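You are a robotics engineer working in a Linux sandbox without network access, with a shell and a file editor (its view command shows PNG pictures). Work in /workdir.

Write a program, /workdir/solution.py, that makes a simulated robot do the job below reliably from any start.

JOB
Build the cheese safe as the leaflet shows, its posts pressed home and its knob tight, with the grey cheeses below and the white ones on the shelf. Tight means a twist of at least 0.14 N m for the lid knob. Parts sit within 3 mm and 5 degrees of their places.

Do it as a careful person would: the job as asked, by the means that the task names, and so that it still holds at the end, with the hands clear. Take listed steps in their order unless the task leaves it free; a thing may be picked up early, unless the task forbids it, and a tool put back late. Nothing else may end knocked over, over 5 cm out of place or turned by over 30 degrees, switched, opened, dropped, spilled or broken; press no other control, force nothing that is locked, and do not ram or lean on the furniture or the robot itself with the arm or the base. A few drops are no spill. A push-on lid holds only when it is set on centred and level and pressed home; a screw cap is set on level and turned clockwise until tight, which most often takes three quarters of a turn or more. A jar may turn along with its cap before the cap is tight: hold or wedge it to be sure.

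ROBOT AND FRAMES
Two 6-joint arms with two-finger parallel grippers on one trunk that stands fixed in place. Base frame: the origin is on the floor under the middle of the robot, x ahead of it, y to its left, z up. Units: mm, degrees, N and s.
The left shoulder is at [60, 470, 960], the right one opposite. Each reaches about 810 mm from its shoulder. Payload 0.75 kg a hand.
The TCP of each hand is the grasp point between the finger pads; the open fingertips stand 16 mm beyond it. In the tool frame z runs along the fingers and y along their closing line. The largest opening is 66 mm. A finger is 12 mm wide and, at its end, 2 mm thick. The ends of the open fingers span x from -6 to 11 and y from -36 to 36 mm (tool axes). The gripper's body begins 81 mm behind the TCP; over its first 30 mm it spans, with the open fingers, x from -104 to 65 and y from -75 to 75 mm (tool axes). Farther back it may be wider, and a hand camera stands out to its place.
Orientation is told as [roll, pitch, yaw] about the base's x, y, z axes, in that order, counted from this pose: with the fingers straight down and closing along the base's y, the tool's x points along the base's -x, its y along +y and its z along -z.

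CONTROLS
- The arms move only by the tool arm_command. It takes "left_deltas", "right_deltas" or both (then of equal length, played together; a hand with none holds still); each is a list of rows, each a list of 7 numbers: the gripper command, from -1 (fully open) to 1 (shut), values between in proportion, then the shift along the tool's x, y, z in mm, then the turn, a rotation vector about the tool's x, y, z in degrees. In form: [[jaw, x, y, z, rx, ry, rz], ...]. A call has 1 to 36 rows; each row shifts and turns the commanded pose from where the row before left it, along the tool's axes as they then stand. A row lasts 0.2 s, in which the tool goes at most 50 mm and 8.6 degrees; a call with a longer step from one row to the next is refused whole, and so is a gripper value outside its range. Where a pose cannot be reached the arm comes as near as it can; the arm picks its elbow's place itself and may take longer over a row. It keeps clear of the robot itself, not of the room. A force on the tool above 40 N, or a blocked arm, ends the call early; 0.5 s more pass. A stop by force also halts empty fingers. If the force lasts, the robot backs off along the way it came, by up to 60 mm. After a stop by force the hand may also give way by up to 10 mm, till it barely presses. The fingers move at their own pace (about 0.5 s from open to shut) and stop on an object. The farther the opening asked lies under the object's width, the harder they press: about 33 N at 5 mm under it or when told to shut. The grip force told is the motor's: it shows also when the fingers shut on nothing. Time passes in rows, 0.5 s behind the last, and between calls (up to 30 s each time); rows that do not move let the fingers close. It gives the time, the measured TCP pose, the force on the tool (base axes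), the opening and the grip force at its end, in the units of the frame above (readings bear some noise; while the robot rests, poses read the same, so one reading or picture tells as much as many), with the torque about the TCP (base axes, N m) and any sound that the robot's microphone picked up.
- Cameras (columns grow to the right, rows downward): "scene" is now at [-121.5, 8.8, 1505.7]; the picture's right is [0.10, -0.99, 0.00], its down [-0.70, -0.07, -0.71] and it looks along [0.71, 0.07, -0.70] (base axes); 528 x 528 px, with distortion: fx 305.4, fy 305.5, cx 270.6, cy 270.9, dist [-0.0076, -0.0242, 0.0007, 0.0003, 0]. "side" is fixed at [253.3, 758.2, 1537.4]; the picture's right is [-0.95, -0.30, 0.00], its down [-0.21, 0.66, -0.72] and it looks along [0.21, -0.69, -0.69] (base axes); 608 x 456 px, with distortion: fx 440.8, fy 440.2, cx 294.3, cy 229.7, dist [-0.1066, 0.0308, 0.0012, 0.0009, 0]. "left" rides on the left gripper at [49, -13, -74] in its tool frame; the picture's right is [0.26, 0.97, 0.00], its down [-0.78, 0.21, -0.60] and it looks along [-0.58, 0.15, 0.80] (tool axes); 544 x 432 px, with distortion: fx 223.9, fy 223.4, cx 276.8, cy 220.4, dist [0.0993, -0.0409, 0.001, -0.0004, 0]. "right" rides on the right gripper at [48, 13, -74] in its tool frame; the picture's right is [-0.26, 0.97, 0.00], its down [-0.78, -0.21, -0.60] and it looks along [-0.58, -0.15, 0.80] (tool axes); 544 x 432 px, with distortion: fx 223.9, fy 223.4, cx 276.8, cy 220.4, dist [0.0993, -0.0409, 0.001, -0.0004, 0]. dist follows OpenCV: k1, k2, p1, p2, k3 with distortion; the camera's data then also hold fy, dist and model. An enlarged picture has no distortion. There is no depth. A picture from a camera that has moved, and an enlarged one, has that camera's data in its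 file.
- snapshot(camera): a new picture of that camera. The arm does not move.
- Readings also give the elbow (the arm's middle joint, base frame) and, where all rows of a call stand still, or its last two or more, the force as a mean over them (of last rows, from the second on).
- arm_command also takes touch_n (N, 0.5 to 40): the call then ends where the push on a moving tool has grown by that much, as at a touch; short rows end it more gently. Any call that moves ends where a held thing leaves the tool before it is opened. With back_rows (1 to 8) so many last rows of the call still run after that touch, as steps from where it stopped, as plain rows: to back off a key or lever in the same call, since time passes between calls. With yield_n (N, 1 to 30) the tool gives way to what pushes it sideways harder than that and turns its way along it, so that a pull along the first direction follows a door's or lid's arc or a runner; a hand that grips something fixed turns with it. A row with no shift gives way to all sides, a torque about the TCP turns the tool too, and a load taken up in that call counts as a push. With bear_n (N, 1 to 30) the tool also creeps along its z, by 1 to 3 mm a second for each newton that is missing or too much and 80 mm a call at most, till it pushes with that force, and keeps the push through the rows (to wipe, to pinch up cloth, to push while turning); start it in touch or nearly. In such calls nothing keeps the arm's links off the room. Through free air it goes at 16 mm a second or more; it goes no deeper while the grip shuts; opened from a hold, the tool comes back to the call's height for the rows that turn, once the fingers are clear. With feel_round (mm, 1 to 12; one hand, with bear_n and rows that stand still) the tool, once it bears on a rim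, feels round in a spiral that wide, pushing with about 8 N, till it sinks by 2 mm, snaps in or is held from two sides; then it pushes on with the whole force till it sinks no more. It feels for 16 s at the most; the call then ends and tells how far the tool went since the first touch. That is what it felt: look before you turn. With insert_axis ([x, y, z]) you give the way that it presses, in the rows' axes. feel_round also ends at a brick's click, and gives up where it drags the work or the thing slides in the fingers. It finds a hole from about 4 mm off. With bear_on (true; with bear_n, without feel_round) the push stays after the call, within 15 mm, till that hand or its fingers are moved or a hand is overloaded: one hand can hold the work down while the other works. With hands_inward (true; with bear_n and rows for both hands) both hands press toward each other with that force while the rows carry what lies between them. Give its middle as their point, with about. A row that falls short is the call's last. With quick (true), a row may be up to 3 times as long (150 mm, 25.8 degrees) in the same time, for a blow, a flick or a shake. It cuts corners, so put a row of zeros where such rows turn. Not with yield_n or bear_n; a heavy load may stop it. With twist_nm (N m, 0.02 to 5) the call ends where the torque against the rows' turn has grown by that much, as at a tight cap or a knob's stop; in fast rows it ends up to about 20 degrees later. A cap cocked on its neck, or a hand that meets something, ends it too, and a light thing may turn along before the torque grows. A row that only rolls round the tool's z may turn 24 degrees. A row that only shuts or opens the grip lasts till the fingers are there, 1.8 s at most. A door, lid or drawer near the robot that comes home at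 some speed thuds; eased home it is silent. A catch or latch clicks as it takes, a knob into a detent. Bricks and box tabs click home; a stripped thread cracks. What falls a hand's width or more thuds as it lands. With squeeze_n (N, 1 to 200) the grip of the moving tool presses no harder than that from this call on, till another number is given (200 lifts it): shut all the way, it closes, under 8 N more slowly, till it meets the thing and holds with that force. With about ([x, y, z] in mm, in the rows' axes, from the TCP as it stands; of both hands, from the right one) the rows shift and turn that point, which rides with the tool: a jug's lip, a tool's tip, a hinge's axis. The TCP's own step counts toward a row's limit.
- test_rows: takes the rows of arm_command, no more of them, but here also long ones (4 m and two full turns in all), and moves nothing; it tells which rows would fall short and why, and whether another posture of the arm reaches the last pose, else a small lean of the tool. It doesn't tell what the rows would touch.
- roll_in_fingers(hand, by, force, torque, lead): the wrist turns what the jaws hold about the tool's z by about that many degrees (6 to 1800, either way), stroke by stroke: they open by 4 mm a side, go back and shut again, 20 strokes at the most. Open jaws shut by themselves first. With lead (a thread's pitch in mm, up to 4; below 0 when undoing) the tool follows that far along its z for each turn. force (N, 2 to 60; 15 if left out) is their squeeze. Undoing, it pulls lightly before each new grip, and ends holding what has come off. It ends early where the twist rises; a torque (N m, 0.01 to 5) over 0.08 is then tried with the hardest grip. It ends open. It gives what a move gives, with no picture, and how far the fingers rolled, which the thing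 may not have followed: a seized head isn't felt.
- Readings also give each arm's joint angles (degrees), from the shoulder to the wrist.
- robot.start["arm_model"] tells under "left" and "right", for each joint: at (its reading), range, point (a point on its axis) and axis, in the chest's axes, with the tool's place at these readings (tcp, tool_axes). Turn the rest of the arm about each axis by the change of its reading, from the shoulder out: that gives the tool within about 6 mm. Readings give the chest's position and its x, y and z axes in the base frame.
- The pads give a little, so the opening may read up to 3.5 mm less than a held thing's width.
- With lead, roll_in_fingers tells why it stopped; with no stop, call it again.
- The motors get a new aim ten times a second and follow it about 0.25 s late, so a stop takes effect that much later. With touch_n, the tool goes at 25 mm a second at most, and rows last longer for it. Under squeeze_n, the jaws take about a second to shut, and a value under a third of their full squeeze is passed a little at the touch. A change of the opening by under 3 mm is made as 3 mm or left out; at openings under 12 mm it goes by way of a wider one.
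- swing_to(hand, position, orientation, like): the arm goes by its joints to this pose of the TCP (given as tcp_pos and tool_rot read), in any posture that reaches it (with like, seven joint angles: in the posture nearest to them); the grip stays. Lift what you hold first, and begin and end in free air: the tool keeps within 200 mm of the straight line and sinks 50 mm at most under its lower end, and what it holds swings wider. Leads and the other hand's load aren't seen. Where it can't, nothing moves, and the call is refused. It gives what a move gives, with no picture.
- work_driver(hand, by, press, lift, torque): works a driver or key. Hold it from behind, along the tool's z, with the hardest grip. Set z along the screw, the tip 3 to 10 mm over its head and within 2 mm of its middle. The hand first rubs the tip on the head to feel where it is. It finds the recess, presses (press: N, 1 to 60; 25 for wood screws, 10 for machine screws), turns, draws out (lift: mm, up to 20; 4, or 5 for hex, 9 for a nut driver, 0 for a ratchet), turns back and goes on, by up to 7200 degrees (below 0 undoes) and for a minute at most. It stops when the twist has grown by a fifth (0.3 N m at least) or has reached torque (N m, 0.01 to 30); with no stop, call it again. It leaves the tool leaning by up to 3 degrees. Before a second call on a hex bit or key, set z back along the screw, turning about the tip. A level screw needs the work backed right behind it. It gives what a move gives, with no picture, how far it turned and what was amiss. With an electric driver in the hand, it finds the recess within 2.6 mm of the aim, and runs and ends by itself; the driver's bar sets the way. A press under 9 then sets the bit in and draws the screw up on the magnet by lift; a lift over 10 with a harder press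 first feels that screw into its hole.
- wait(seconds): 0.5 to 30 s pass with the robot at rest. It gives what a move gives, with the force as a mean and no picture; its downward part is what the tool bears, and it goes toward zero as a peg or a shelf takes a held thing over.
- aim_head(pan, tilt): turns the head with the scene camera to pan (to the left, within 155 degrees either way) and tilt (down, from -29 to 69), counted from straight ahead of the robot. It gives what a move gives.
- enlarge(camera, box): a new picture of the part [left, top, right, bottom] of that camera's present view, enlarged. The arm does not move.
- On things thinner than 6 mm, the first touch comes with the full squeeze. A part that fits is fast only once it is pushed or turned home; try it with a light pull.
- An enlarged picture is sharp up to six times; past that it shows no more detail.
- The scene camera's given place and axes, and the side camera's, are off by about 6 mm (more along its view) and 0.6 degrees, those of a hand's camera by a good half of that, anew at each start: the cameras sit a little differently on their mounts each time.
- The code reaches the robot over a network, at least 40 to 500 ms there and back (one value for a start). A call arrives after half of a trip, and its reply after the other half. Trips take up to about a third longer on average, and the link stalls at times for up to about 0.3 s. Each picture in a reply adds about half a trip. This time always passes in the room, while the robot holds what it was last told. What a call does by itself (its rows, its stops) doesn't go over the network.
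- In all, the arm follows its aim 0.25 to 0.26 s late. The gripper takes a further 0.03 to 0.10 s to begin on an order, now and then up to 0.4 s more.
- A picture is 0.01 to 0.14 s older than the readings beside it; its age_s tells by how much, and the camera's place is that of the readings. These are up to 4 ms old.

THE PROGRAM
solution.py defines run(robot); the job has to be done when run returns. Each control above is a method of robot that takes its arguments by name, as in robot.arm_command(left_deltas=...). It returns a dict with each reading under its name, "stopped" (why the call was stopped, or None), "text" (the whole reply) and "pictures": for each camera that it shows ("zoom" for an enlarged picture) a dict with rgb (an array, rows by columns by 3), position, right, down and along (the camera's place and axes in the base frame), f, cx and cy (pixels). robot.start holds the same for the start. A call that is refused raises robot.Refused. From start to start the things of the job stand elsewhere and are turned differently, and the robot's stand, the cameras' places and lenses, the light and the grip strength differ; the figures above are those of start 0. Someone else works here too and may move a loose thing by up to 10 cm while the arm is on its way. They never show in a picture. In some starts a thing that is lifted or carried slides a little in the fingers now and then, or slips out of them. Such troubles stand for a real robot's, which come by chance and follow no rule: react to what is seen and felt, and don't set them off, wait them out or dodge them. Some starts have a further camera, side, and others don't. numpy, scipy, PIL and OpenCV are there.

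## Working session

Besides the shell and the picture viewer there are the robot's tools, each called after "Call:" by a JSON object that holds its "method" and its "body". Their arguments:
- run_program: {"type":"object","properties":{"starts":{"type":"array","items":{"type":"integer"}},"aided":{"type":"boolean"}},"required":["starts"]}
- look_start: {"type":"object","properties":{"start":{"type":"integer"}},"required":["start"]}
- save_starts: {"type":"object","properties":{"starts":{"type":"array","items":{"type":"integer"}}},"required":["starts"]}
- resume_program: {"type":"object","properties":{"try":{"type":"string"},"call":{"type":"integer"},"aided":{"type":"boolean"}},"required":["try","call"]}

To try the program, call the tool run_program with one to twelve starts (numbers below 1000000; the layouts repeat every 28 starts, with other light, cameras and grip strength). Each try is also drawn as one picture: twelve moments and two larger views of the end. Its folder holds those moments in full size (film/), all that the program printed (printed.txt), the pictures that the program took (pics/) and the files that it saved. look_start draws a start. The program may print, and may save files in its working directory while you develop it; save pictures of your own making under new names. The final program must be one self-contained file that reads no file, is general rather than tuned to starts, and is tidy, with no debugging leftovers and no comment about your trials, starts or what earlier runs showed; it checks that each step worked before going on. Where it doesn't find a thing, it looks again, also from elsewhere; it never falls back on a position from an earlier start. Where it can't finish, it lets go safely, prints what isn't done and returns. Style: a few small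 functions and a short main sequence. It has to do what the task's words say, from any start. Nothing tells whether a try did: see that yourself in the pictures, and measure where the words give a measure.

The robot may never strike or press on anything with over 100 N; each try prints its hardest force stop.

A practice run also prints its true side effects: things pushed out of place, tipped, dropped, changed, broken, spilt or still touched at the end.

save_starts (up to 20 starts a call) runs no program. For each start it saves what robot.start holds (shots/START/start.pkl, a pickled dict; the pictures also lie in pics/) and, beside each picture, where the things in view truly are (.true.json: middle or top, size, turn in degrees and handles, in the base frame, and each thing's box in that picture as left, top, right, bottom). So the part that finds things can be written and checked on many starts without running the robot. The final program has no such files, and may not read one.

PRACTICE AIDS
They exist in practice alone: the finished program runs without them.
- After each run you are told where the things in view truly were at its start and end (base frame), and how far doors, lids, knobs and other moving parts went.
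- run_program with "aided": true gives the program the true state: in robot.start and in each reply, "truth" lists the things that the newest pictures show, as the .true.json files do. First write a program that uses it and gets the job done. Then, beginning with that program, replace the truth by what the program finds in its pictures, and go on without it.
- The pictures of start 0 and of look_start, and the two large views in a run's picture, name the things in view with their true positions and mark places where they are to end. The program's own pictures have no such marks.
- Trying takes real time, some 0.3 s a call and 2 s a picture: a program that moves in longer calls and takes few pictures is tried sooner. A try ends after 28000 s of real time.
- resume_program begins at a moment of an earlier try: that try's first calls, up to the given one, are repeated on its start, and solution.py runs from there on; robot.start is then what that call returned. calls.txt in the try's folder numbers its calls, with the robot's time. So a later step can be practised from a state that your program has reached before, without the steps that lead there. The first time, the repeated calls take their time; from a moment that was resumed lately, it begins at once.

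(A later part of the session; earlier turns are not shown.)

```bash
cd /workdir; cat src/30_vision.py src/40_arm.py
```

```text
# ---------------------------------------------------------------- fitting shapes to pictures

BINS = 12


def picture_pose(picture):
    left, _, right = np.linalg.svd(np.c_[picture['right'], picture['down'], picture['along']])
    return pose(picture['position'], left @ right)


class Camera(Body):
    def __init__(self, name, picture, local, parent):
        super().__init__(name, None, local, parent)
        self.f, self.axis = picture['f'], np.array([picture['cx'], picture['cy']])
        self.size = np.array(picture['rgb'].shape[1::-1])

    def project(self, points):
        """The points' pixels, and the points in the camera's frame."""
        p = carry(inverse(self.pose), points)
        return self.axis + self.f * p[:, :2] / np.maximum(p[:, 2:], 1e-3), p

    def shoot(self, robot, points, most):
        """A picture without distortion, enlarged up to most times on the points."""
        pixels = np.clip(self.project(points)[0], 0, self.size) if points is not None else np.outer((0, 1), self.size)
        half = self.size / 2 * np.clip((1.1 * np.ptp(pixels, axis=0) / self.size).max(), 1 / most, 1)
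        middle = np.clip((pixels.min(0) + pixels.max(0)) / 2, half, self.size - half)
        return robot.enlarge(camera=self.name, box=np.r_[middle - half, middle + half].tolist())['pictures']['zoom']


class View(Camera):
    """A picture without distortion, and the edges in it."""

    def __init__(self, picture, camera):
        super().__init__(camera.name, picture, np.eye(4), camera)
        self.rgb = picture['rgb']
        smooth = cv2.GaussianBlur(self.rgb.astype(np.float32), (0, 0), 1.1)
        self.gx, self.gy = (cv2.Sobel(smooth, -1, *d, scale=1 / 8) for d in ((1, 0), (0, 1)))
        self.faint = max(1.2, 2.5 * np.percentile(np.linalg.norm(self.gx, axis=2), 45))
        self.distances, self.maps = None, {}

    def may_show(self, body):
        pixels, p = self.project(carry(body.pose, body.shape.bounds))
        return p[:, 2].max() > 0 and (pixels.max(0) > 0).all() and (pixels.min(0) < self.size).all()

    def flow(self, points):
        """How each point's pixel moves with the point."""
        p = self.project(points)[1]
        lens = np.zeros((len(p), 2, 3))
        lens[:, 0, 0] = lens[:, 1, 1] = 1
        lens[:, :, 2] = -p[:, :2] / p[:, 2:]
        return self.f / p[:, 2, None, None] * lens @ self.pose[:3, :3].T

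    def edge_distances(self):
        """For each edge direction, how many quarter pixels each pixel lies from such an edge."""
        xx, xy, yy = ((a * b).sum(2) for a, b in ((self.gx, self.gx), (self.gx, self.gy), (self.gy, self.gy)))
        angle, power = np.arctan2(2 * xy, xx - yy) / 2, np.sqrt(xx + yy)
        gx, gy = (np.int16(40 * power * way(angle)) for way in (np.cos, np.sin))
        edge = cv2.Canny(gx, gy, 40 * self.faint, 70 * self.faint, L2gradient=True) > 0
        bare = (np.uint8(~edge | (np.abs(wrap(angle * BINS / np.pi - k, BINS)) >= 1)) for k in range(BINS))
        return [cv2.convertScaleAbs(cv2.distanceTransform(mask, cv2.DIST_L2, 3), alpha=4) for mask in bare]

    def nearness(self, reach, normals, at):
        """How much nearer than usual these pixels lie to edges with these normals."""
        if reach not in self.maps:
            self.distances = self.distances or self.edge_distances()
            curve, size = np.float32(100 * np.exp(-(np.arange(256) / 4 / reach) ** 2 / 2)), (8 * reach + 9,) * 2
            self.maps[reach] = np.pad([np.int8(np.rint(curve[d] - .8 * cv2.blur(curve[d], size))) for d in self.distances],
                                      ((0, 0), (1, 1), (1, 1)))
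        bins = np.round(np.arctan2(normals[:, 1:], normals[:, :1]) * BINS / np.pi).astype(int) % BINS
        return self.maps[reach][(bins, *self.cells(at))] / np.float32(100)

    def cells(self, at):
        """The rows and columns of these pixels in a map with a margin of one."""
        return tuple(np.clip(at[:, k] + 1.5, 0, self.size[k] + 1).astype(np.int32) for k in (1, 0))

    def tints(self, colour, taken):
        """How well each pixel that is not taken lies within these ranges of L, a and b, and its lightness."""
        lab = cv2.cvtColor(cv2.blur(self.rgb / np.float32(255), (3, 3)), cv2.COLOR_RGB2Lab)
        miss = sum(((lab[..., k] - np.clip(lab[..., k], *colour[k])) / width) ** 2 for k, width in enumerate((8, 2.5, 4)))
        return np.pad(cv2.blur(np.exp(-miss / 2), (3, 3)) * ~taken, 1), np.pad(lab[..., 0], 1)

    def crossings(self, pixels, normals, reach):
        """The offsets and strengths of the edges that lie along each pixel's normal."""
        along = np.c_[-normals[:, 1], normals[:, 0]]
        offsets = np.arange(-reach - 1, reach + 2)
        across = aside = 0
        for side in (-2, 0, 2):
            at = np.float32((pixels + side * along)[:, None] + offsets[:, None] * normals[:, None])
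            gx, gy = (cv2.remap(g, at, None, cv2.INTER_LINEAR) for g in (self.gx, self.gy))
            across = across + (gx * normals[:, 0, None, None] + gy * normals[:, 1, None, None]) / 3
            aside = aside + np.abs(gx * along[:, 0, None, None] + gy * along[:, 1, None, None]) / 3
        across, aside = np.linalg.norm(across, axis=2), np.linalg.norm(aside, axis=2)
        a, b, c = across[:, :-2], across[:, 1:-1], across[:, 2:]
        clear = (b - 2 * aside[:, 1:-1]) / self.faint
        strength = np.where((b > a) & (b >= c), np.clip(clear, 0, 5) / 5, 0)
        return offsets[1:-1] + np.clip((a - c) / np.minimum(2 * (a + c - 2 * b), -1e-6), -1, 1), strength


def hidden(eye, points, bodies):
    out = np.zeros(len(points), bool)
    for body in bodies:
        back = inverse(body.pose)
        own_eye, own = carry(back, eye), carry(back, points)
        for block in body.shape.blocks:
            out |= block.hides(own_eye, own)
    return out


class Marks:
    """The points on a body's lines that a view should show."""

    def __init__(self, view, body, bodies, gap=7, most=220):
        self.view, self.body = view, body
        own, ways = body.shape.lines(carry(inverse(body.pose), view.at))
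        pixels, p = view.project(carry(body.pose, own))
        keep = np.nonzero((p[:, 2] > 15) & ((pixels > 6) & (pixels < view.size - 7)).all(1))[0]
        keep = keep[np.sort(np.unique(pixels[keep] // gap @ [1, 1000], return_index=True)[1])]
        keep = keep[np.linspace(0, len(keep) - 1, min(len(keep), 3 * most)).astype(int)]
        keep = keep[~hidden(view.at, carry(body.pose, own[keep]), [b for b in bodies if b is not body and view.may_show(b)])]
        keep = keep[np.linspace(0, len(keep) - 1, min(len(keep), most)).astype(int)]
        self.own, self.ways = own[keep], ways[keep]

    def linear(self, free):
        """Pixels, edge normals, and the pixels' rates with the free bodies' shifts and turns."""
        points = carry(self.body.pose, self.own)
        flow = self.view.flow(points)
        way = unit(np.einsum('nij,nj->ni', flow, self.ways @ self.body.pose[:3, :3].T))
        rates = np.zeros((len(points), 2, 6 * len(free)))
        for k, body in enumerate(free):
            sign = (body in self.body.line()) - (body in self.view.line())
            if sign:
                axes = body.pose[:3, :3]
                turns = np.cross(axes.T, (points - body.at)[:, None]).transpose(0, 2, 1)
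                rates[:, :, 6 * k:6 * k + 6] = sign * np.concatenate([flow @ axes, flow @ np.radians(turns)], 2)
        return self.view.project(points)[0], np.c_[-way[:, 1], way[:, 0]], rates


class Belief:
    """The joint uncertainty of all poses: what a picture tells of some bodies corrects the others too."""

    def __init__(self):
        self.bodies, self.cover = [], np.zeros((0, 0))

    def rows(self, body):
        if body not in self.bodies:
            self.bodies.append(body)
            self.cover = np.pad(self.cover, (0, 6))
        return 6 * self.bodies.index(body) + np.arange(6)

    def doubt(self, body, spread, keep=1., frame=None):
        """Keeps that share of the body's error, and adds a new one, along and about the axes of the frame."""
        rows, T = self.rows(body), np.eye(4) if frame is None else inverse(body.pose) @ frame
        root = np.kron(np.eye(2), T[:3, :3])
        root[:3, 3:] = np.radians(np.cross(T[:3, 3], T[:3, :3].T).T)
        self.cover[rows] *= keep
        self.cover[:, rows] *= keep
        self.cover[np.ix_(rows, rows)] += (root * np.square(spread)) @ root.T

    def rates(self, bodies):
        out = np.zeros((6 * len(bodies), len(self.cover)))
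        for k, body in enumerate(bodies):
            out[6 * k:6 * k + 6, self.rows(body)] = body.rates()
        return out

    def learn(self, fit):
        fit.undo()
        gain = np.linalg.solve(fit.prior, self.rates(fit.free) @ self.cover).T
        for body, step in zip(self.bodies, (gain @ fit.shift).reshape(-1, 6)):
            body.nudge(step)
        self.cover = self.cover - gain @ (fit.prior - fit.cover) @ gain.T
        self.cover = (self.cover + self.cover.T) / 2


class Fit:
    """Moves bodies, as far as the belief allows, till the seen ones' lines lie on the views' edges."""

    def __init__(self, views, seen, bodies, belief):
        self.views, self.seen, self.bodies = views, seen, bodies
        self.mark()
        moving = {body for m in self.marks for body in set(m.body.line()) ^ set(m.view.line())}
        self.free = [body for body in belief.bodies if body in moving]
        self.start = [body.local for body in self.free]
        rates = belief.rates(self.free)
        self.prior = rates @ belief.cover @ rates.T + 1e-5 * np.eye(len(rates))
        self.cover, self.shift, self.met = self.prior, np.zeros(len(self.prior)), {}
        self.random = np.random.default_rng(0)

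    def mark(self):
        marks = [Marks(view, body, self.bodies) for view in self.views for body in self.seen if view.may_show(body)]
        self.marks = [m for m in marks if len(m.own) > 3]

    def move_to(self, shift):
        self.shift = shift
        for body, start, step in zip(self.free, self.start, shift.reshape(-1, 6)):
            body.local = start @ pose(step[:3], step[3:])

    def search(self, tries=2000):
        """Finds the rough poses: a cloud of guesses along the six least known ways is drawn together."""
        if not self.marks:
            return self
        linear = [[part[::1 + len(m.own) // 70] for part in m.linear(self.free)] for m in self.marks]
        root = np.linalg.cholesky(self.prior)
        flow = np.concatenate([rates for *_, rates in linear]) @ root
        power, ways = np.linalg.eigh(np.einsum('nij,nik->jk', flow, flow) / len(flow))
        power, ways = power[-6:], root @ ways[:, -6:]
        cloud = self.random.normal(size=(tries, 6)) * self.random.uniform(.5, 1.5, (tries, 1))
        cloud[0] = 0
        for k, reach in enumerate([r for r in (12, 8, 5) if r < np.sqrt(power.sum()) / 2] + [3, 3, 2, 2]):
            score = -(cloud ** 2).sum(1) / 6
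            for m, (pixels, normals, rates) in zip(self.marks, linear):
                at = np.float32(rates @ ways) @ np.float32(cloud.T) + np.float32(pixels[:, :, None])
                score += m.view.nearness(reach, normals, at).sum(0)
            best = cloud[np.argsort(-score)[:tries // 60]]
            jitter = self.random.uniform(.3, 1.5, (tries, 1)) / np.sqrt(power / (.6 * reach) ** 2 + 2 + k)
            cloud = best[self.random.integers(len(best), size=tries)] + jitter * self.random.normal(size=cloud.shape)
            cloud[:len(best)] = best
        self.move_to(ways @ best[0])
        self.mark()
        return self

    def polish(self, reaches=(5, 3, 2, 1.3)):
        """Settles the poses on the edges, and notes how well each body's lines are met."""
        weight = np.linalg.inv(self.prior)
        for reach in reaches if self.marks else ():
            found, span = [], int(2.5 * reach) + 2
            for m in self.marks:
                pixels, normals, rates = m.linear(self.free)
                found.append((np.einsum('ni,nij->nj', normals, rates), *m.view.crossings(pixels, normals, span)))
            rates, offsets, strength = (np.vstack(part) for part in zip(*found))
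            step = np.zeros(len(weight))
            for _ in range(6):
                miss = offsets - (rates @ step)[:, None]
                likely = strength * np.exp(-(miss / reach) ** 2 / 2)
                share = likely / (.08 + likely.sum(1, keepdims=True))
                firm = rates.T @ (rates * share.sum(1)[:, None]) / 4 + weight
                step += np.linalg.solve(firm, rates.T @ (share * miss).sum(1) / 4 - weight @ (self.shift + step))
            self.cover = np.linalg.inv(firm)
            self.move_to(self.shift + step)
            hits = np.split(likely.max(1) > .12, np.cumsum([len(m.own) for m in self.marks])[:-1])
            self.met = dict(zip(self.marks, hits))
        return self

    def count(self, body=None, view=None):
        """How many marks of a body or a view there are, and what share of them lies on an edge."""
        hits = [h for m, h in self.met.items() if body in (None, m.body) and view in (None, m.view)]
        total = sum(map(len, hits))
        return total, sum(h.sum() for h in hits) / max(total, 1)

    def shows(self, body, least):
        """Whether that share of the body's lines is met, and some of those along each of its axes."""
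        count, share = self.count(body)
        if count < 8 or share < least:
            return False
        hits, axes = np.hstack([(h, np.abs(m.ways).argmax(1)) for m, h in self.met.items() if m.body is body])
        return all(hits[axes == k].mean() > .15 for k in range(3) if (axes == k).sum() > max(20, count / 8))

    def undo(self):
        for body, start in zip(self.free, self.start):
            body.local = start

# ---------------------------------------------------------------- the arms

DOWN = np.diag([-1., 1, -1])
UPPER, CRANK, FOREARM, HAND = 305.9, 11.31, 300., 199.7
LIMITS = np.array([[-175, 175], [-104, 70], [2, 178], [-175, 175], [4, 126], [-175, 175]])
SAG = np.array([0, .15, .14, .55, .3, 0])               # degrees per N m of the arm's own weight
SOFT = np.array([.5, .17, .17, 1., .6, 1.])             # degrees per N m of a push
FRICTION = np.array([.22, .38, .42, .15, .1, .12])      # degrees that a joint trails its command
SLACK = np.array([2, 2, 2, .5, .5, .5])                 # the part of a hand's error that changes with posture


def about(axis, degrees):
    c, s = np.cos(np.radians(degrees)), np.sin(np.radians(degrees))
    return np.array([[c, 0, s], [0, 1, 0], [-s, 0, c]] if axis == 1 else [[c, -s, 0], [s, c, 0], [0, 0, 1]])


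def apart(one, two):
    """How far two poses lie apart, a degree counting as 3 mm."""
    return np.linalg.norm(step_of(inverse(one) @ two) * (1, 1, 1, 3, 3, 3))


def between(one, two, count):
    """So many poses on the straight way from one to two."""
    step = step_of(inverse(one) @ two)
    return [one @ pose(*np.split(step * k / count, 2)) for k in range(1, count + 1)]


def read_pose(reading, side):
    turn = Rotation.from_euler('xyz', reading[side + '_tool_rot'], degrees=True)
    return pose(reading[side + '_tcp_pos'], turn.as_matrix() @ DOWN)


class Chain:
    """An arm's joints: waist, shoulder, elbow, forearm roll, wrist pitch, wrist roll."""

    def __init__(self, shoulder):
        self.shoulder, self.sign = np.array(shoulder, float), -np.sign(shoulder[1])

    def links(self, q):
        """The tool's pose, a point on each joint's axis, and the axes."""
        waist = about(2, self.sign * q[0])
        fore = waist @ about(1, q[1] + q[2])
        elbow = self.shoulder + UPPER * (waist @ about(1, q[1] + CRANK))[:, 2]
        wrist = elbow + FOREARM * fore[:, 2]
        rolled = fore @ about(2, self.sign * q[3])
        tool = rolled @ about(1, q[4]) @ about(2, self.sign * q[5])
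        axes = [(0, 0, self.sign), waist[:, 1], waist[:, 1], self.sign * fore[:, 2], rolled[:, 1], self.sign * tool[:, 2]]
        points = [self.shoulder, self.shoulder, elbow, wrist, wrist, wrist]
        return pose(wrist + HAND * tool[:, 2], tool), np.array(points), np.array(axes)

    def tool(self, q):
        return self.links(q)[0]

    def rates(self, q):
        """The tool's shift and turn (base axes) for a degree of each joint."""
        tool, points, axes = self.links(q)
        return np.vstack([np.radians(np.cross(axes, tool[:3, 3] - points)).T, axes.T])

    def weight(self, q):
        """The torque (N m) of the arm's own weight about each joint."""
        tool, points, axes = self.links(q)
        masses = ((points[1] + points[2]) / 2, 8, 2), ((points[2] + points[3]) / 2, 9, 4), (carry(tool, (0, 0, -100)), 9, 6)
        return sum((np.cross(at - points, (0, 0, -newton / 1000)) * axes).sum(1) * (np.arange(6) < carriers)
                   for at, newton, carriers in masses)

    def spare(self, tool):
        """How much farther the wrist could reach."""
        return UPPER + FOREARM - np.linalg.norm(carry(tool, (0, 0, -HAND)) - self.shoulder)

    def joints(self, tool, like=None):
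        """The joint angles for a tool pose (or as near as the arm reaches), with the wrist posed like that."""
        x, y, z = carry(tool, (0, 0, -HAND)) - self.shoulder
        far = np.sqrt(x * x + y * y + z * z)
        bend = np.arccos(np.clip((far ** 2 - UPPER ** 2 - FOREARM ** 2) / (2 * UPPER * FOREARM), -1, 1))
        lift = np.degrees(np.arccos(z / far) - np.arcsin(FOREARM * np.sin(bend) / far))
        waist, bend = np.degrees([np.arctan2(y, x), bend])
        R = (about(2, waist) @ about(1, lift + bend)).T @ tool[:3, :3]
        roll, pitch, twist = np.degrees(np.arctan2([R[1, 2], np.hypot(*R[:2, 2]), R[2, 1]], [R[0, 2], R[2, 2], -R[2, 0]]))
        both = [np.array([self.sign * waist, lift - CRANK, bend + CRANK, wrap(self.sign * roll + k), pitch * s,
                          wrap(self.sign * twist + k)]) for k, s in ((0, 1), (180, -1))]
        return both[0] if like is None else min(both, key=lambda q: np.abs(q - like).sum())


class Arm(Body):
    """An arm whose joints read wrong by unknown offsets; its hand rides on it with some slack."""

    def __init__(self, robot, side, belief):
        super().__init__(side)
        self.robot, self.belief, self.chain = robot, belief, Chain((60, 470 if side == 'left' else -470, 960))
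        self.hand = Body('hand', GRIPPER, parent=self)
        self.fingers = [Body('finger', finger_shape(sign), parent=self.hand) for sign in (1, -1)]
        picture = robot.start['pictures'][side]
        self.camera = Camera(side, picture, inverse(read_pose(robot.start, side)) @ picture_pose(picture), self.hand)
        self.mount, self.jaw, self.heard = self.camera.local, WIDEST, ''
        self.other = self.load = self.command = self.q = None
        self.offsets, self.way, self.moved, self.trim = np.zeros(6), np.zeros(6), np.zeros(6), np.zeros((3, 6))
        self.read(robot.start)
        self.seen_from = self.local
        belief.doubt(self, (1.5, .6, .6, 3.5, 1.6, 1.3))
        belief.doubt(self.hand, SLACK)
        belief.doubt(self.camera, (3, 3, 4, .4, .4, .4))

    @property
    def joints(self):
        return self.chain.joints(self.hand.pose, self.q)

    @property
    def parts(self):
        _, points, axes = self.chain.links(self.q + self.offsets)
        ways = unit(np.diff(points[1:4], axis=0))
        limbs = [pose(at, np.c_[np.cross(axes[1], way), axes[1], way]) for at, way in zip(points[1:], ways)]
        return [self.hand, *self.fingers] + [Body('limb', LIMB, T) for T in limbs]

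    @property
    def pinch(self):
        return self.hand.pose @ pose((3, 0, 6))

    def rates(self):
        return np.vstack([self.local[:3, :3].T @ part for part in np.split(self.chain.rates(self.q + self.offsets), 2)])

    def nudge(self, step):
        self.offsets = self.offsets + step
        self.local = self.chain.tool(self.q + self.offsets)

    def stand_at(self, tool):
        self.q = self.chain.joints(tool, self.q)
        self.nudge(0)

    def read(self, reply):
        self.q = np.delete(reply[self.name + '_joint angles'], 2)
        self.stand_at(read_pose(reply, self.name))
        self.opening, self.twist = reply[self.name + '_opening'], reply[self.name + '_torque'][2]
        self.heard += reply.get('heard') or ''
        for finger, sign in zip(self.fingers, (1, -1)):
            finger.local = pose((0, sign * self.opening / 2, 0))

    def view(self, points=None, most=2.5):
        """A picture from the hand's camera. What was known of the slack fades with the way since the last one."""
        picture = self.camera.shoot(self.robot, points, most)
        self.stand_at(picture_pose(picture) @ inverse(self.mount))
        keep = np.exp(-(apart(self.seen_from, self.local) / 170) ** 2 / 2 - .01)
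        self.hand.local, self.seen_from = pose(*np.split(keep * step_of(self.hand.local), 2)), self.local
        self.belief.doubt(self.hand, SLACK * np.sqrt(1 - keep ** 2), keep)
        return View(picture, self.camera)

    def lag(self, q, way):
        """How far the command has to lead joints that move that way."""
        weight = self.chain.weight(q)
        friction = FRICTION + .3 * SAG * np.abs(weight) * (0, 1, 0, 0, 0, 0)
        return way * friction - SAG * weight + self.trim[np.sign(way).astype(int), np.arange(6)]

    def sync(self, command=None):
        """Tells the commanded pose outright, as rows only change it; by default, the one that leaves the arm at rest."""
        self.command = self.chain.tool(self.q + self.lag(self.q, 0 * self.way)) if command is None else command
        angles = Rotation.from_matrix(self.command[:3, :3] @ DOWN).as_euler('xyz', degrees=True)
        with suppress(self.robot.Refused):
            self.read(self.robot.swing_to(hand=self.name, position=self.command[:3, 3].tolist(),
                                          orientation=angles.tolist(), like=np.insert(self.q, 2, 0).tolist()))

    def commands(self, path, push=(0, 0, 0)):
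        """The commanded poses that lead the true hand along the path while it pushes with that force."""
        at, self.moved, out = self.q, np.zeros(6), []
        for T in path:
            q = self.chain.joints(T @ inverse(self.hand.local), at + self.offsets) - self.offsets
            torque = np.degrees(self.chain.rates(q + self.offsets)[:3].T @ push) / 1000
            moves = np.abs(q - at) > .03
            way = np.where(moves, np.sign(q - at), self.way)
            if not out and (way != self.way).any():
                out.append(self.chain.tool(at + self.lag(at, way) + SOFT * torque))
            self.moved = np.where(way == self.way, self.moved, 0) + np.abs(q - at) * moves
            at, self.way = np.where(moves, q, at), way
            out.append(self.chain.tool(at + self.lag(at, way) + SOFT * torque))
        return out

    def row(self, goal):
        step, self.command = step_of(inverse(self.command) @ goal), goal
        return [1 - 2 * self.jaw / WIDEST, *step.tolist()]

    def follow(self, path, push=(0, 0, 0), free=True):
        """Moves along the path. After a move through free air, the joints' lag is learnt."""
        drive({self: self.commands(path, push)})
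        if free:
            miss = self.chain.joints(self.command, self.q) - self.q - self.lag(self.q, self.way)
            self.trim[self.way.astype(int), np.arange(6)] += .4 * np.clip(miss, -.4, .4) * (self.moved > .1)

    def glide(self, goal, gap=12, **how):
        self.follow(between(self.hand.pose, goal, int(apart(self.hand.pose, goal) / gap) + 1), **how)

    def settle(self, goal, point=(0, 0, 0), within=.7, upright=.8):
        """Goes to the goal, and corrects till that point of the tool is there; a miss in height counts less."""
        for _ in range(4):
            self.glide(goal)
            if np.linalg.norm((carry(self.hand.pose, point) - carry(goal, point)) * (1, 1, upright)) < within:
                break

    def grip(self, opening, **how):
        self.jaw = opening
        drive({self: [self.command] * 2}, **how)


def drive(commands, **how):
    """Sends the arms through their commanded poses, together."""
    rows = {arm: [] for arm in commands}
    for goals in zip(*commands.values()):
        count = int(max(apart(arm.command, goal) for arm, goal in zip(commands, goals)) / 25) + 1
        for arm, goal in zip(commands, goals):
            rows[arm] += [arm.row(T) for T in between(arm.command, goal, count)]
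    for k in range(0, len(rows[arm]), 36):
        reply = arm.robot.arm_command(**{a.name + '_deltas': r[k:k + 36] for a, r in rows.items()}, **how)
        for each in (arm, arm.other):
            each.read(reply)
        if reply['stopped'] or 'out of reach' in reply['text']:
            for each in (arm, arm.other):
                each.sync()
            raise Trouble(reply['stopped'] or 'the arm fell short')
```

```bash
cd /workdir; cat src/50_plan.py src/60_bench.py src/65_survey.py
```

```text
# ---------------------------------------------------------------- choosing grips and ways

def aim(heading, tilt, roll=0):
    """The turn of a tool that leans from straight down by tilt, toward that heading."""
    return about(2, heading) @ about(1, -tilt) @ DOWN @ about(2, roll)


def grip_at(point, heading, tilt, roll, depth=4):
    """A tool pose with the point between the pads, so far beyond the TCP."""
    return pose(point, aim(heading, tilt, roll)) @ pose((-3, 0, -depth))


def lifted(T, rise):
    return pose((0, 0, rise)) @ T


def backed(T, way):
    return T @ pose((0, 0, -way))


class Room:
    """The solids that an arm has to keep clear of."""

    def __init__(self, things):
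        solids = [(thing.pose, np.array(solid[:3]), solid[3]) for thing in things for solid in thing.shape.solids]
        self.back = np.array([inverse(T @ pose(ranges.mean(1))) for T, ranges, _ in solids])
        self.radius = np.array([radius for *_, radius in solids])
        self.half = np.array([np.ptp(ranges, axis=1) / 2 - (radius, radius, 0) for _, ranges, radius in solids])

    def gaps(self, points, k=slice(None)):
        """The distance from each solid to each point."""
        own = points @ self.back[k, :3, :3].transpose(0, 2, 1) + self.back[k, None, :3, 3]
        out = np.maximum(np.abs(own) - self.half[k, None], 0)
        return np.hypot(np.maximum(np.hypot(out[..., 0], out[..., 1]) - self.radius[k, None], 0), out[..., 2])

    def gap(self, points, weights=1):
        middle = points.mean(0, keepdims=True)
        near = self.gaps(middle)[:, 0] < np.linalg.norm(points - middle, axis=1).max() + 40
        return (self.gaps(points, near) * weights).min(initial=40)

    def clearance(self, chain, q, opening):
        """How far the hand and the forearm stay off; the fingertips' gaps count more, as they are known best."""
        tool, (_, _, elbow, wrist, *_), _ = chain.links(q)
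        fingers = np.vstack([(FINGER_SKIN + (0, opening / 2, 0)) * (1, side, 1) for side in (1, -1)])
        limb = np.vstack([np.linspace(carry(tool, (0, 0, -150)), wrist, 3), np.linspace(wrist, elbow, 10)])
        return min(self.gap(carry(tool, fingers), np.interp(fingers[:, 2], (-40, 10), (1, 2.5))),
                   self.gap(carry(tool, PALM_SKIN)), self.gaps(limb).min() - 36)


def strain(chain, tool):
    """The joint angles for a tool pose, and a cost that grows near the ends of the reach and the joints."""
    spare, q = chain.spare(tool), chain.joints(tool)
    play = min((q - LIMITS[:, 0]).min(), (LIMITS[:, 1] - q).min())
    return q, (12 / spare) ** 2 + (9 / play) ** 2 if spare > 3 and play > 5 else np.inf


def station_cost(arm, room, tool, opening, rise, most=np.inf):
    """The cost of taking or leaving a thing with this tool pose, and the free pose to come from and go to."""
    (q, cost), (high, more) = strain(arm.chain, tool), strain(arm.chain, lifted(tool, rise))
    cost = max(cost, more) + (np.abs(q - high).max() / 60) ** 2
    if cost >= most:
        return np.inf, None
    gap = room.clearance(arm.chain, q, opening)
    if gap < 1 or cost + (10 / gap) ** 2 >= most:
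        return np.inf, None
    ways = []
    for out in (backed(tool, 50), lifted(backed(tool, 35), 25), lifted(tool, 45), lifted(backed(tool, 20), 55)):
        (end, extra), middle = strain(arm.chain, out), arm.chain.joints(between(tool, out, 2)[0])
        if extra < np.inf:
            stops = (middle, 1), (end, 1.5), (raised(arm.chain, end, 35), 2), (raised(arm.chain, end, 70), 2)
            gaps = [gap] + [room.clearance(arm.chain, joints, opening) / share for joints, share in stops]
            ways.append((cost + extra / 4 + (10 / max(min(gaps), .1)) ** 2, out))
    return min(ways, key=lambda way: way[0], default=(np.inf, None))


def raised(chain, q, rise):
    """The joints with the tool that much higher, and drawn in as far as the reach needs."""
    tool = lifted(chain.tool(q), rise)
    wrist = carry(tool, (0, 0, -HAND)) - chain.shoulder
    share = min(1, np.sqrt(max(585 ** 2 - wrist[2] ** 2, 1)) / np.hypot(*wrist[:2]))
    return np.clip(chain.joints(pose((*(share - 1) * wrist[:2], 0)) @ tool), LIMITS[:, 0] + 8, LIMITS[:, 1] - 8)


def route(arm, room, goal, least=.2):
    """Tool poses on a clear way to the goal's joint angles, led over the things as far as needed; or None."""
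    chain, start = arm.chain, arm.joints
    load = [carry(arm.load.local, points) for points in arm.load.shape.skins()] if arm.load else []

    def gap(q):
        return min([room.clearance(chain, q, max(arm.jaw, arm.opening))] + [room.gap(carry(chain.tool(q), p)) for p in load])

    ends, ways = [(chain.tool(q), gap(q)) for q in (start, goal)], []
    up, down = ([q] + [raised(chain, q, rise) for rise in range(28, 200, 28)] for q in (start, goal))
    for first, last in sorted(product((0, 1, 2, 4, 7), repeat=2), key=sum):
        knots = up[:first + 1] + down[last::-1]
        path = [q for a, b in zip(knots, knots[1:])
                for q in np.linspace(a, b, int(max(np.abs(b - a) * (9, 9, 8, 4, 4, 3)) / 20) + 2)[1:]]
        tools = [chain.tool(q) for q in path]
        wanted = [min([22] + [.8 * free + .1 * apart(end, tool) for end, free in ends]) for tool in tools]
        ways.append((min((gap(q) + 1) / (need + 1) for q, need in zip(path, wanted)), tools))
        if ways[-1][0] >= 1:
            break
    share, tools = max(ways, key=lambda way: way[0])
    return tools if share > least else None

# ---------------------------------------------------------------- the bench

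PARK, WORK_TOP = np.array([-32, -5, 85, 0, 75, 0.]), 780
TRUNK = Body('trunk', holder_shape((-200, 205), (-500, 500), (0, 835)))
STANDING, WOBBLE = np.array([1, 1, .05, .03, .03, 1.]), np.array([.15, .15, .05, .03, .03, .1])
NUDGES, SLIPS = np.outer((2, 8), STANDING), np.outer((1, 4, 10), (1, .3, 1, .8, 2, .8))
ROLLS = (1.2, 1.2, .5, .1, .1, .1), (3, 3, 4, 12, 12, 12), (8, 8, 5, 12, 12, 12)


class Bench:
    """The arms, the cameras, the things, and what is believed of their poses."""

    def __init__(self, robot):
        self.robot, self.belief, self.watcher, self.plan = robot, Belief(), None, None
        self.things, self.lost, self.misses, self.shunned, self.mounted = [], [], [], [], {}
        picture = robot.start['pictures']['scene']
        self.head = Body('head', local=picture_pose(picture))
        self.eye = Camera('scene', picture, np.eye(4), self.head)
        self.belief.doubt(self.eye, (5, 5, 8, .5, .5, .5))
        self.table = Body('table', SHAPES['table'], pose((0, 0, WORK_TOP)))
        self.arms = left, right = [Arm(robot, side, self.belief) for side in ('left', 'right')]
        left.other, right.other = right, left

    @property
    def base(self):
        return self.named('base')[0]

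    def named(self, name):
        return [thing for thing in self.things if thing.name == name]

    def add(self, name, local, parent):
        self.things.append(Body(name, SHAPES[name], local, parent))
        return self.things[-1]

    def hand_over(self, thing, parent, spread, local=None):
        """From now on the thing rides on that parent."""
        thing.put(thing.pose if local is None else parent.pose @ local, parent)
        self.belief.doubt(thing, spread, keep=0)

    def room(self, without=None, extra=()):
        return Room([self.table, TRUNK, *extra] + [thing for thing in self.things if thing is not without])

    def view(self, points, most=6):
        return View(self.eye.shoot(self.robot, points, most), self.eye)

    def bodies(self):
        """All that may hide a thing."""
        return [thing for thing in self.things if thing not in self.lost] + [part for arm in self.arms for part in arm.parts]

    def match(self, views, seen):
        """Fits the bodies to the views, leaving out those that don't fit; returns those that fit well."""
        while True:
            fit = Fit(views, seen, self.bodies(), self.belief).search().polish()
            tried, seen = seen, [body for body in seen if fit.shows(body, .4)]
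            if seen and all(body in seen or fit.count(body)[0] < 25 for body in tried):
                self.belief.learn(fit)
                return [body for body in seen if fit.shows(body, .7)]
            fit.undo()
            if not seen:
                return []

    def seek(self, views, thing, arm):
        """Looks for a thing with more and more doubt of its pose, and takes the best fit; tells whether there is one.

        A cheese's outline tells its middle well but hardly its lean, so its turn is left as it was.
        """
        held, cheese, fits = thing is arm.load, thing.shape is CHEESE, []
        known, turn = self.belief.cover, thing.local[:3, :3]
        for level, spread in enumerate(ROLLS if cheese else SLIPS if held else NUDGES):
            self.belief.cover = known.copy()
            self.belief.doubt(thing, spread, frame=arm.pinch if held and not cheese else pose(thing.centre))
            fit = Fit(views, [thing], self.bodies(), self.belief).search().polish()
            if fit.shows(thing, .45):
                fits.append((fit.count(thing)[1] - .07 * level, level, fit, self.belief.cover))
            fit.undo()
            if fits and fits[-1][0] > .8:
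                break
        _, level, fit, self.belief.cover = max(fits, default=(0, 0, None, known))
        if fit:
            self.belief.learn(fit)
        if cheese and level:
            thing.local = pose(carry(thing.local, CHEESE.middle), turn) @ pose(-CHEESE.middle)
            self.belief.doubt(thing, (1.5, 1.5, 1.5, .1, .1, .1), keep=0)
        return fit is not None

    def panorama(self):
        """Three enlarged pictures side by side, which show the whole work top."""
        wide, side = self.eye.size[0], self.eye.size[0] / 3
        top = round(self.eye.project(carry(self.table.pose, [(490, 0, 30)]))[0][0, 1] - side / 2)
        tiles = [self.robot.enlarge(camera='scene', box=[k * side, top, (k + 1) * side, top + side])['pictures']['zoom']
                 for k in (0, 2, 1)]
        whole = {**tiles[2], 'cx': tiles[2]['cx'] + wide, 'rgb': np.tile(tiles[2]['rgb'], (1, 3, 1))}
        for tile in tiles:
            s = whole['f'] / tile['f']
            warp = np.array([[s, 0, whole['cx'] - s * tile['cx']], [0, s, whole['cy'] - s * tile['cy']]])
            cv2.warpAffine(tile['rgb'], warp, whole['rgb'].shape[1::-1], whole['rgb'], borderMode=cv2.BORDER_TRANSPARENT)
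        return View(whole, self.eye)

    def look(self, arm, wanted=(), points=None):
        """Corrects the poses of the hand, its load and the things; the head and a watching hand look at the points."""
        views, found = [arm.view()], []
        if points is not None:
            views += [self.view(points)] + [other.view(points) for other in self.arms if other is self.watcher]
        for view in views:
            found += self.match([view], [thing for thing in self.things if thing is not arm.load])
        for thing in wanted:
            if thing not in found and not self.seek(views, thing, arm):
                if thing is arm.load:
                    raise Trouble(f'the {thing.name} is not seen in the hand')
                self.miss(thing)

    def miss(self, thing, why='is not where it was'):
        self.lost.append(thing)
        self.misses.append(thing.pose)
        raise Trouble(f'the {thing.name} {why}')

    def travel(self, arm, tool):
        arm.sync(arm.command)
        path = route(arm, self.room(arm.load, arm.other.parts), arm.chain.joints(tool))
        if path is None:
            raise Trouble('there is no clear way')
        self.watcher = None if self.watcher is arm else self.watcher
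        arm.follow(path)

    def watch(self, arm, points, tool):
        """Brings the idle hand to where it sees the points from another side than the working hand, bound for the tool pose."""
        other, middle, spots = arm.other, points.mean(0), []
        other.jaw = WIDEST
        room, sight = self.room(extra=arm.parts + [Body('hand', GRIPPER, tool)]), unit(middle - arm.camera.at)
        for heading, tilt, far in product(range(-120, 121, 15), (45, 55, 65, 75), (170, 220)):
            spot = backed(pose(middle + (0, 0, 35), aim(heading, tilt, 180)), far)
            (q, cost), eye = strain(other.chain, spot), (spot @ other.mount)[:3, 3]
            if cost < 1 and room.clearance(other.chain, q, WIDEST) > 35:
                spots.append((cost + 3 * hidden(eye, points, arm.parts).mean() + (unit(middle - eye) @ sight) ** 2, spot))
        for _, spot in sorted(spots, key=lambda spot: spot[0])[:8]:
            if route(other, room, other.chain.joints(spot), least=.9):
                with suppress(Trouble):
                    self.travel(other, spot)
                    self.watcher = other
                return

    def park(self, *arms):
        for arm in arms:
            if np.abs(arm.joints - PARK).max() > 5:
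                self.travel(arm, arm.chain.tool(PARK))

    def calibrate(self, arm):
        """Finds the camera's place on the hand from the fingers, and the joints' offsets from the kit."""
        middle = self.base.at
        for tilt, heading, opening in ((15, 25, WIDEST), (35, -15, 18)):
            spot = np.array([middle[0] - 110, middle[1] / 2 - 170 * arm.chain.sign, middle[2] + 230])
            arm.jaw = opening
            self.travel(arm, pose(spot, aim(heading * arm.chain.sign, tilt, 180)))
            views = [arm.view()]
            self.match(views, arm.fingers)
            if len(self.match(views, self.things)) < 3:
                raise Trouble(f'the {arm.name} hand does not see the kit')
        self.park(arm)


# ---------------------------------------------------------------- finding the things

AREA, CELL = ((320, 760), (-660, 660)), 220
WOOD, TEAL = ((15, 90), (4, 26), (27, 65)), ((20, 78), (-22, -7), (-10, 10))
GREY, WHITE = ((18, 64), (-3, 2), (-9, 8)), ((66, 100), (-6, 4), (-4, 24))
FLAT, FACING = [spin(yaw) for yaw in range(-88, 90, 4)], [spin(yaw) for yaw in range(-24, 25, 4)]


class Looks:
    """A thing's colour, how it may stand or lie, the score that shows it, and how far it may lean."""

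    def __init__(self, colour, standing, least, lying=(), lean=(.02, .02)):
        self.colour, self.standing, self.least, self.lying = colour, standing, least, list(lying)
        self.spread = np.array([5, 5, .05, *lean, 4])


def on_its_side(radius, middle, step):
    return [spin(yaw) @ pose((0, 0, radius), (0, 90, 0)) @ pose((0, 0, -middle)) for yaw in range(0, 360, step)]


LOOKS = {
    'base': Looks(WOOD, [lifted(T, BASE_HIGH) for T in FLAT], .33), 'lid': Looks(WOOD, FLAT, .4), 'shelf': Looks(WOOD, FLAT, .33),
    'row of posts': Looks(WOOD, FACING, .25), 'post': Looks(WOOD, [], .25, on_its_side(12, 57, 6)),
    'long panel': Looks(TEAL, FACING, .22, lean=(.1, 1)), 'end panel': Looks(TEAL, FACING, .18, lean=(.1, 2)),
    'white cheese': Looks(WHITE, [pose()], .22, on_its_side(24.5, 16, 20)),
    'grey cheese': Looks(GREY, [pose()], .17, on_its_side(24.5, 16, 20)),
    'knob': Looks(WHITE, [pose()], .22, on_its_side(17, 22, 20))}
KIT = ['lid', 'shelf', 'row of posts', *['long panel'] * 2, *['end panel'] * 2, *['white cheese', 'grey cheese'] * 2, 'knob']
TOPS = {'lid': LID_TOP, 'shelf': SHELF_THICK, 'base': 0, 'stand': TENON}


def silhouette(view, bodies):
    mask = np.zeros(view.size[::-1], np.uint8)
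    for body in bodies:
        for block in body.shape.shown:
            pixels, p = view.project(carry(body.pose, block.points))
            if p[:, 2].min() > 15:
                cv2.fillConvexPoly(mask, cv2.convexHull(np.int32(pixels + .5)), 1)
    return mask > 0


def support(marks, tints, reach, shifts=np.zeros((1, 3))):
    """For each shift of the body, how near its marks lie to edges and how well its colour fills its outline.

    A line with the same on both sides, like a joint between boards, is no outline.
    """
    view, body = marks.view, marks.body
    (pixels, normals, _), mask = marks.linear([]), silhouette(view, [body])
    p = np.float32(view.project(carry(body.pose, marks.own))[1])[:, :, None] + np.float32(shifts @ view.pose[:3, :3]).T
    at = view.f * p[:, :2] / np.maximum(p[:, 2:], 1) + np.float32(view.axis[:, None])
    sides = [view.cells(at + np.float32(side * normals[:, :, None])) for side in (-5, 5)]
    like, light = (np.array([tint[cells] for cells in sides]) for tint in tints)
    inside = np.array([mask[tuple(np.int32(pixels + side * normals + .5).T[::-1])] for side in (-5, 5)])
    real = np.abs(like[0] - like[1]) + np.abs(light[0] - light[1]) / 8 + (inside[0] == inside[1])[:, None]
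    edges = (view.nearness(reach, normals, at) * np.minimum(real, 1)).sum(0) / (len(p) + 10)
    return edges * (like[inside].sum(0) / (inside.sum() + 4) - .25 * like[~inside].sum(0) / ((~inside).sum() + 4) + .3)


def guesses(view, shape, tints, stances):
    """Poses in a square around each of these, the likeliest first."""
    shifts, found = box(*[np.arange(2, CELL, 4) - CELL / 2] * 2, [0]), []
    for stance in stances:
        score = support(Marks(view, Body('guess', shape, stance), [], most=90), tints, 3, shifts)
        for _ in range(5):
            best = score.argmax()
            found.append((score[best], pose(shifts[best]) @ stance))
            score[np.linalg.norm(shifts - shifts[best], axis=1) < 15] = -1
    return [T for _, T in sorted(found, key=lambda guess: -guess[0])]


def all_over(stances, z):
    return [pose((x, y, z)) @ T for x, y, T in product(*(range(low + CELL // 2, high, CELL) for low, high in AREA), stances)]


def merit(view, body, known, tints):
    """How well the view shows the body. A lid looks much like the boards of the work top, but for its stud."""
    score = support(Marks(view, body, known), tints, 2)[0]
    if body.name == 'lid':
        pixels, normals, _ = Marks(view, Body('stud', SHAPES['stud'], body.pose), known, gap=2).linear([])
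        score += .4 * (view.nearness(2, normals, pixels[:, :, None]).sum() / (len(pixels) + 1) - .2)
    return score


def find(bench, view, name, stances, spread, hints=()):
    """The best pose for a thing of that name that the view shows besides the known ones, or None."""
    shape, looks, known = SHAPES[name], LOOKS[name], bench.bodies()
    alike = [body for body in known if body.name in LOOKS and LOOKS[body.name].colour == looks.colour]
    tints = view.tints(looks.colour, silhouette(view, alike))
    room, core, tries = Room(known + [bench.table]), np.vstack(list(shape.skins())), []
    for T in guesses(view, shape, tints, stances):
        points = carry(T, core)
        foot = points[points[:, 2] < points[:, 2].min() + 3].mean(0, keepdims=True) - (0, 0, 12)
        rests = name == 'base' or room.gaps(foot).min() == 0 and (room.gaps(points + (0, 0, 3)).min(0) == 0).mean() < .05
        if rests and all(apart(T, other) > 14 for other, _ in tries):
            tries.append((T, spread))
        if len(tries) >= 30:
            break
    best = looks.least, None
    for T, spread in tries + [(T, (1.5, 1.5, 4, 1, 1, 1)) for T in hints]:
        body, belief = Body(name, shape, T), Belief()
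        belief.doubt(body, spread, frame=pose(body.centre))
        if Fit([view], [body], known, belief).search(600).polish().shows(body, .5):
            against = (lean_of(T) > 45) + sum(apart(body.pose, missed) < 40 for missed in bench.misses)
            best = max(best, (merit(view, body, known, tints) - .04 * against, body.pose), key=lambda found: found[0])
    return best[1]


def lookouts(bench):
    """Views of the work top: the head's first, then from each empty hand held high over it."""
    yield bench.panorama()
    for arm in bench.arms:
        for x, y in ((400, 330), (500, 260), (420, 70)) if arm.load is None else ():
            bench.travel(arm, pose(bench.table.at + (x, -y * arm.chain.sign, 290), aim(0, 15, 180)))
            yield arm.view()
        bench.park(arm)


def pin(bench, view, things):
    """Ties the poses of things that were just found to the view that showed them."""
    for thing in things:
        bench.belief.doubt(thing, LOOKS[thing.name].spread * (4, 4, 1, 1, 1, 1), keep=0, frame=pose(thing.centre))
    bench.belief.learn(Fit([view], things, bench.bodies(), bench.belief).polish((1.3, 1.3)))


def unpack(bench, name, T):
    """Adds the things that were found at that pose, with their holders."""
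    local = inverse(bench.table.pose) @ T
    if name == 'row of posts':
        posts = [bench.add('post', local @ pose((0, y, TENON)), bench.table) for y in ROW]
        bench.add('stand', local, bench.table)
        return posts
    if 'panel' in name:
        bench.add('rack', spin(yaw_of(T), local[:3, 3]), bench.table)
    return [bench.add(name, local, bench.table)]


def survey(bench):
    """Finds the base, which tells the work top's height, and then the rest of the kit."""
    wanted, bench.things = list(KIT), []
    for view in lookouts(bench):
        found = []
        for rise in () if bench.things else (0, -50, 50):
            T = find(bench, view, 'base', all_over(LOOKS['base'].standing, WORK_TOP + rise), (12, 12, 12, 0, 0, 4))
            if T is not None:
                bench.table.local = pose((0, 0, T[2, 3] - BASE_HIGH))
                bench.belief.doubt(bench.table, (0, 0, 10, 0, 0, 0), keep=0)
                found = unpack(bench, 'base', T)
                break
        for name in list(wanted) if bench.things else ():
            T = find(bench, view, name, all_over(LOOKS[name].standing, bench.table.at[2]), LOOKS[name].spread)
            if T is not None:
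                found += unpack(bench, name, T)
                wanted.remove(name)
        if found:
            pin(bench, view, found)
        if not wanted:
            return
    raise Trouble('not found: ' + ', '.join(wanted))


def relocate(bench, thing, hints):
    """Finds a thing again: at one of these poses, or wherever else it may stand or lie."""
    looks = LOOKS[thing.name]
    tops = [top for name in TOPS for top in bench.named(name) if thing not in top.line()]
    stances = all_over(looks.standing + looks.lying, bench.table.at[2])
    stances += [pose(top.at + (0, 0, TOPS[top.name])) @ T for top, T in product(tops, looks.standing + looks.lying)]
    for view in lookouts(bench):
        T = find(bench, view, thing.name, stances, looks.spread, hints)
        if T is not None:
            centre = carry(T, [thing.shape.middle])
            under = [top for top in tops if centre[0, 2] > top.at[2] and Room([top]).gap(centre * (1, 1, 0) + (0, 0, top.centre[2])) < 10]
            thing.put(T, max(under, key=lambda top: top.at[2], default=bench.table))
            return pin(bench, view, [thing])
    raise Trouble(f'the {thing.name} is nowhere to be seen')
```

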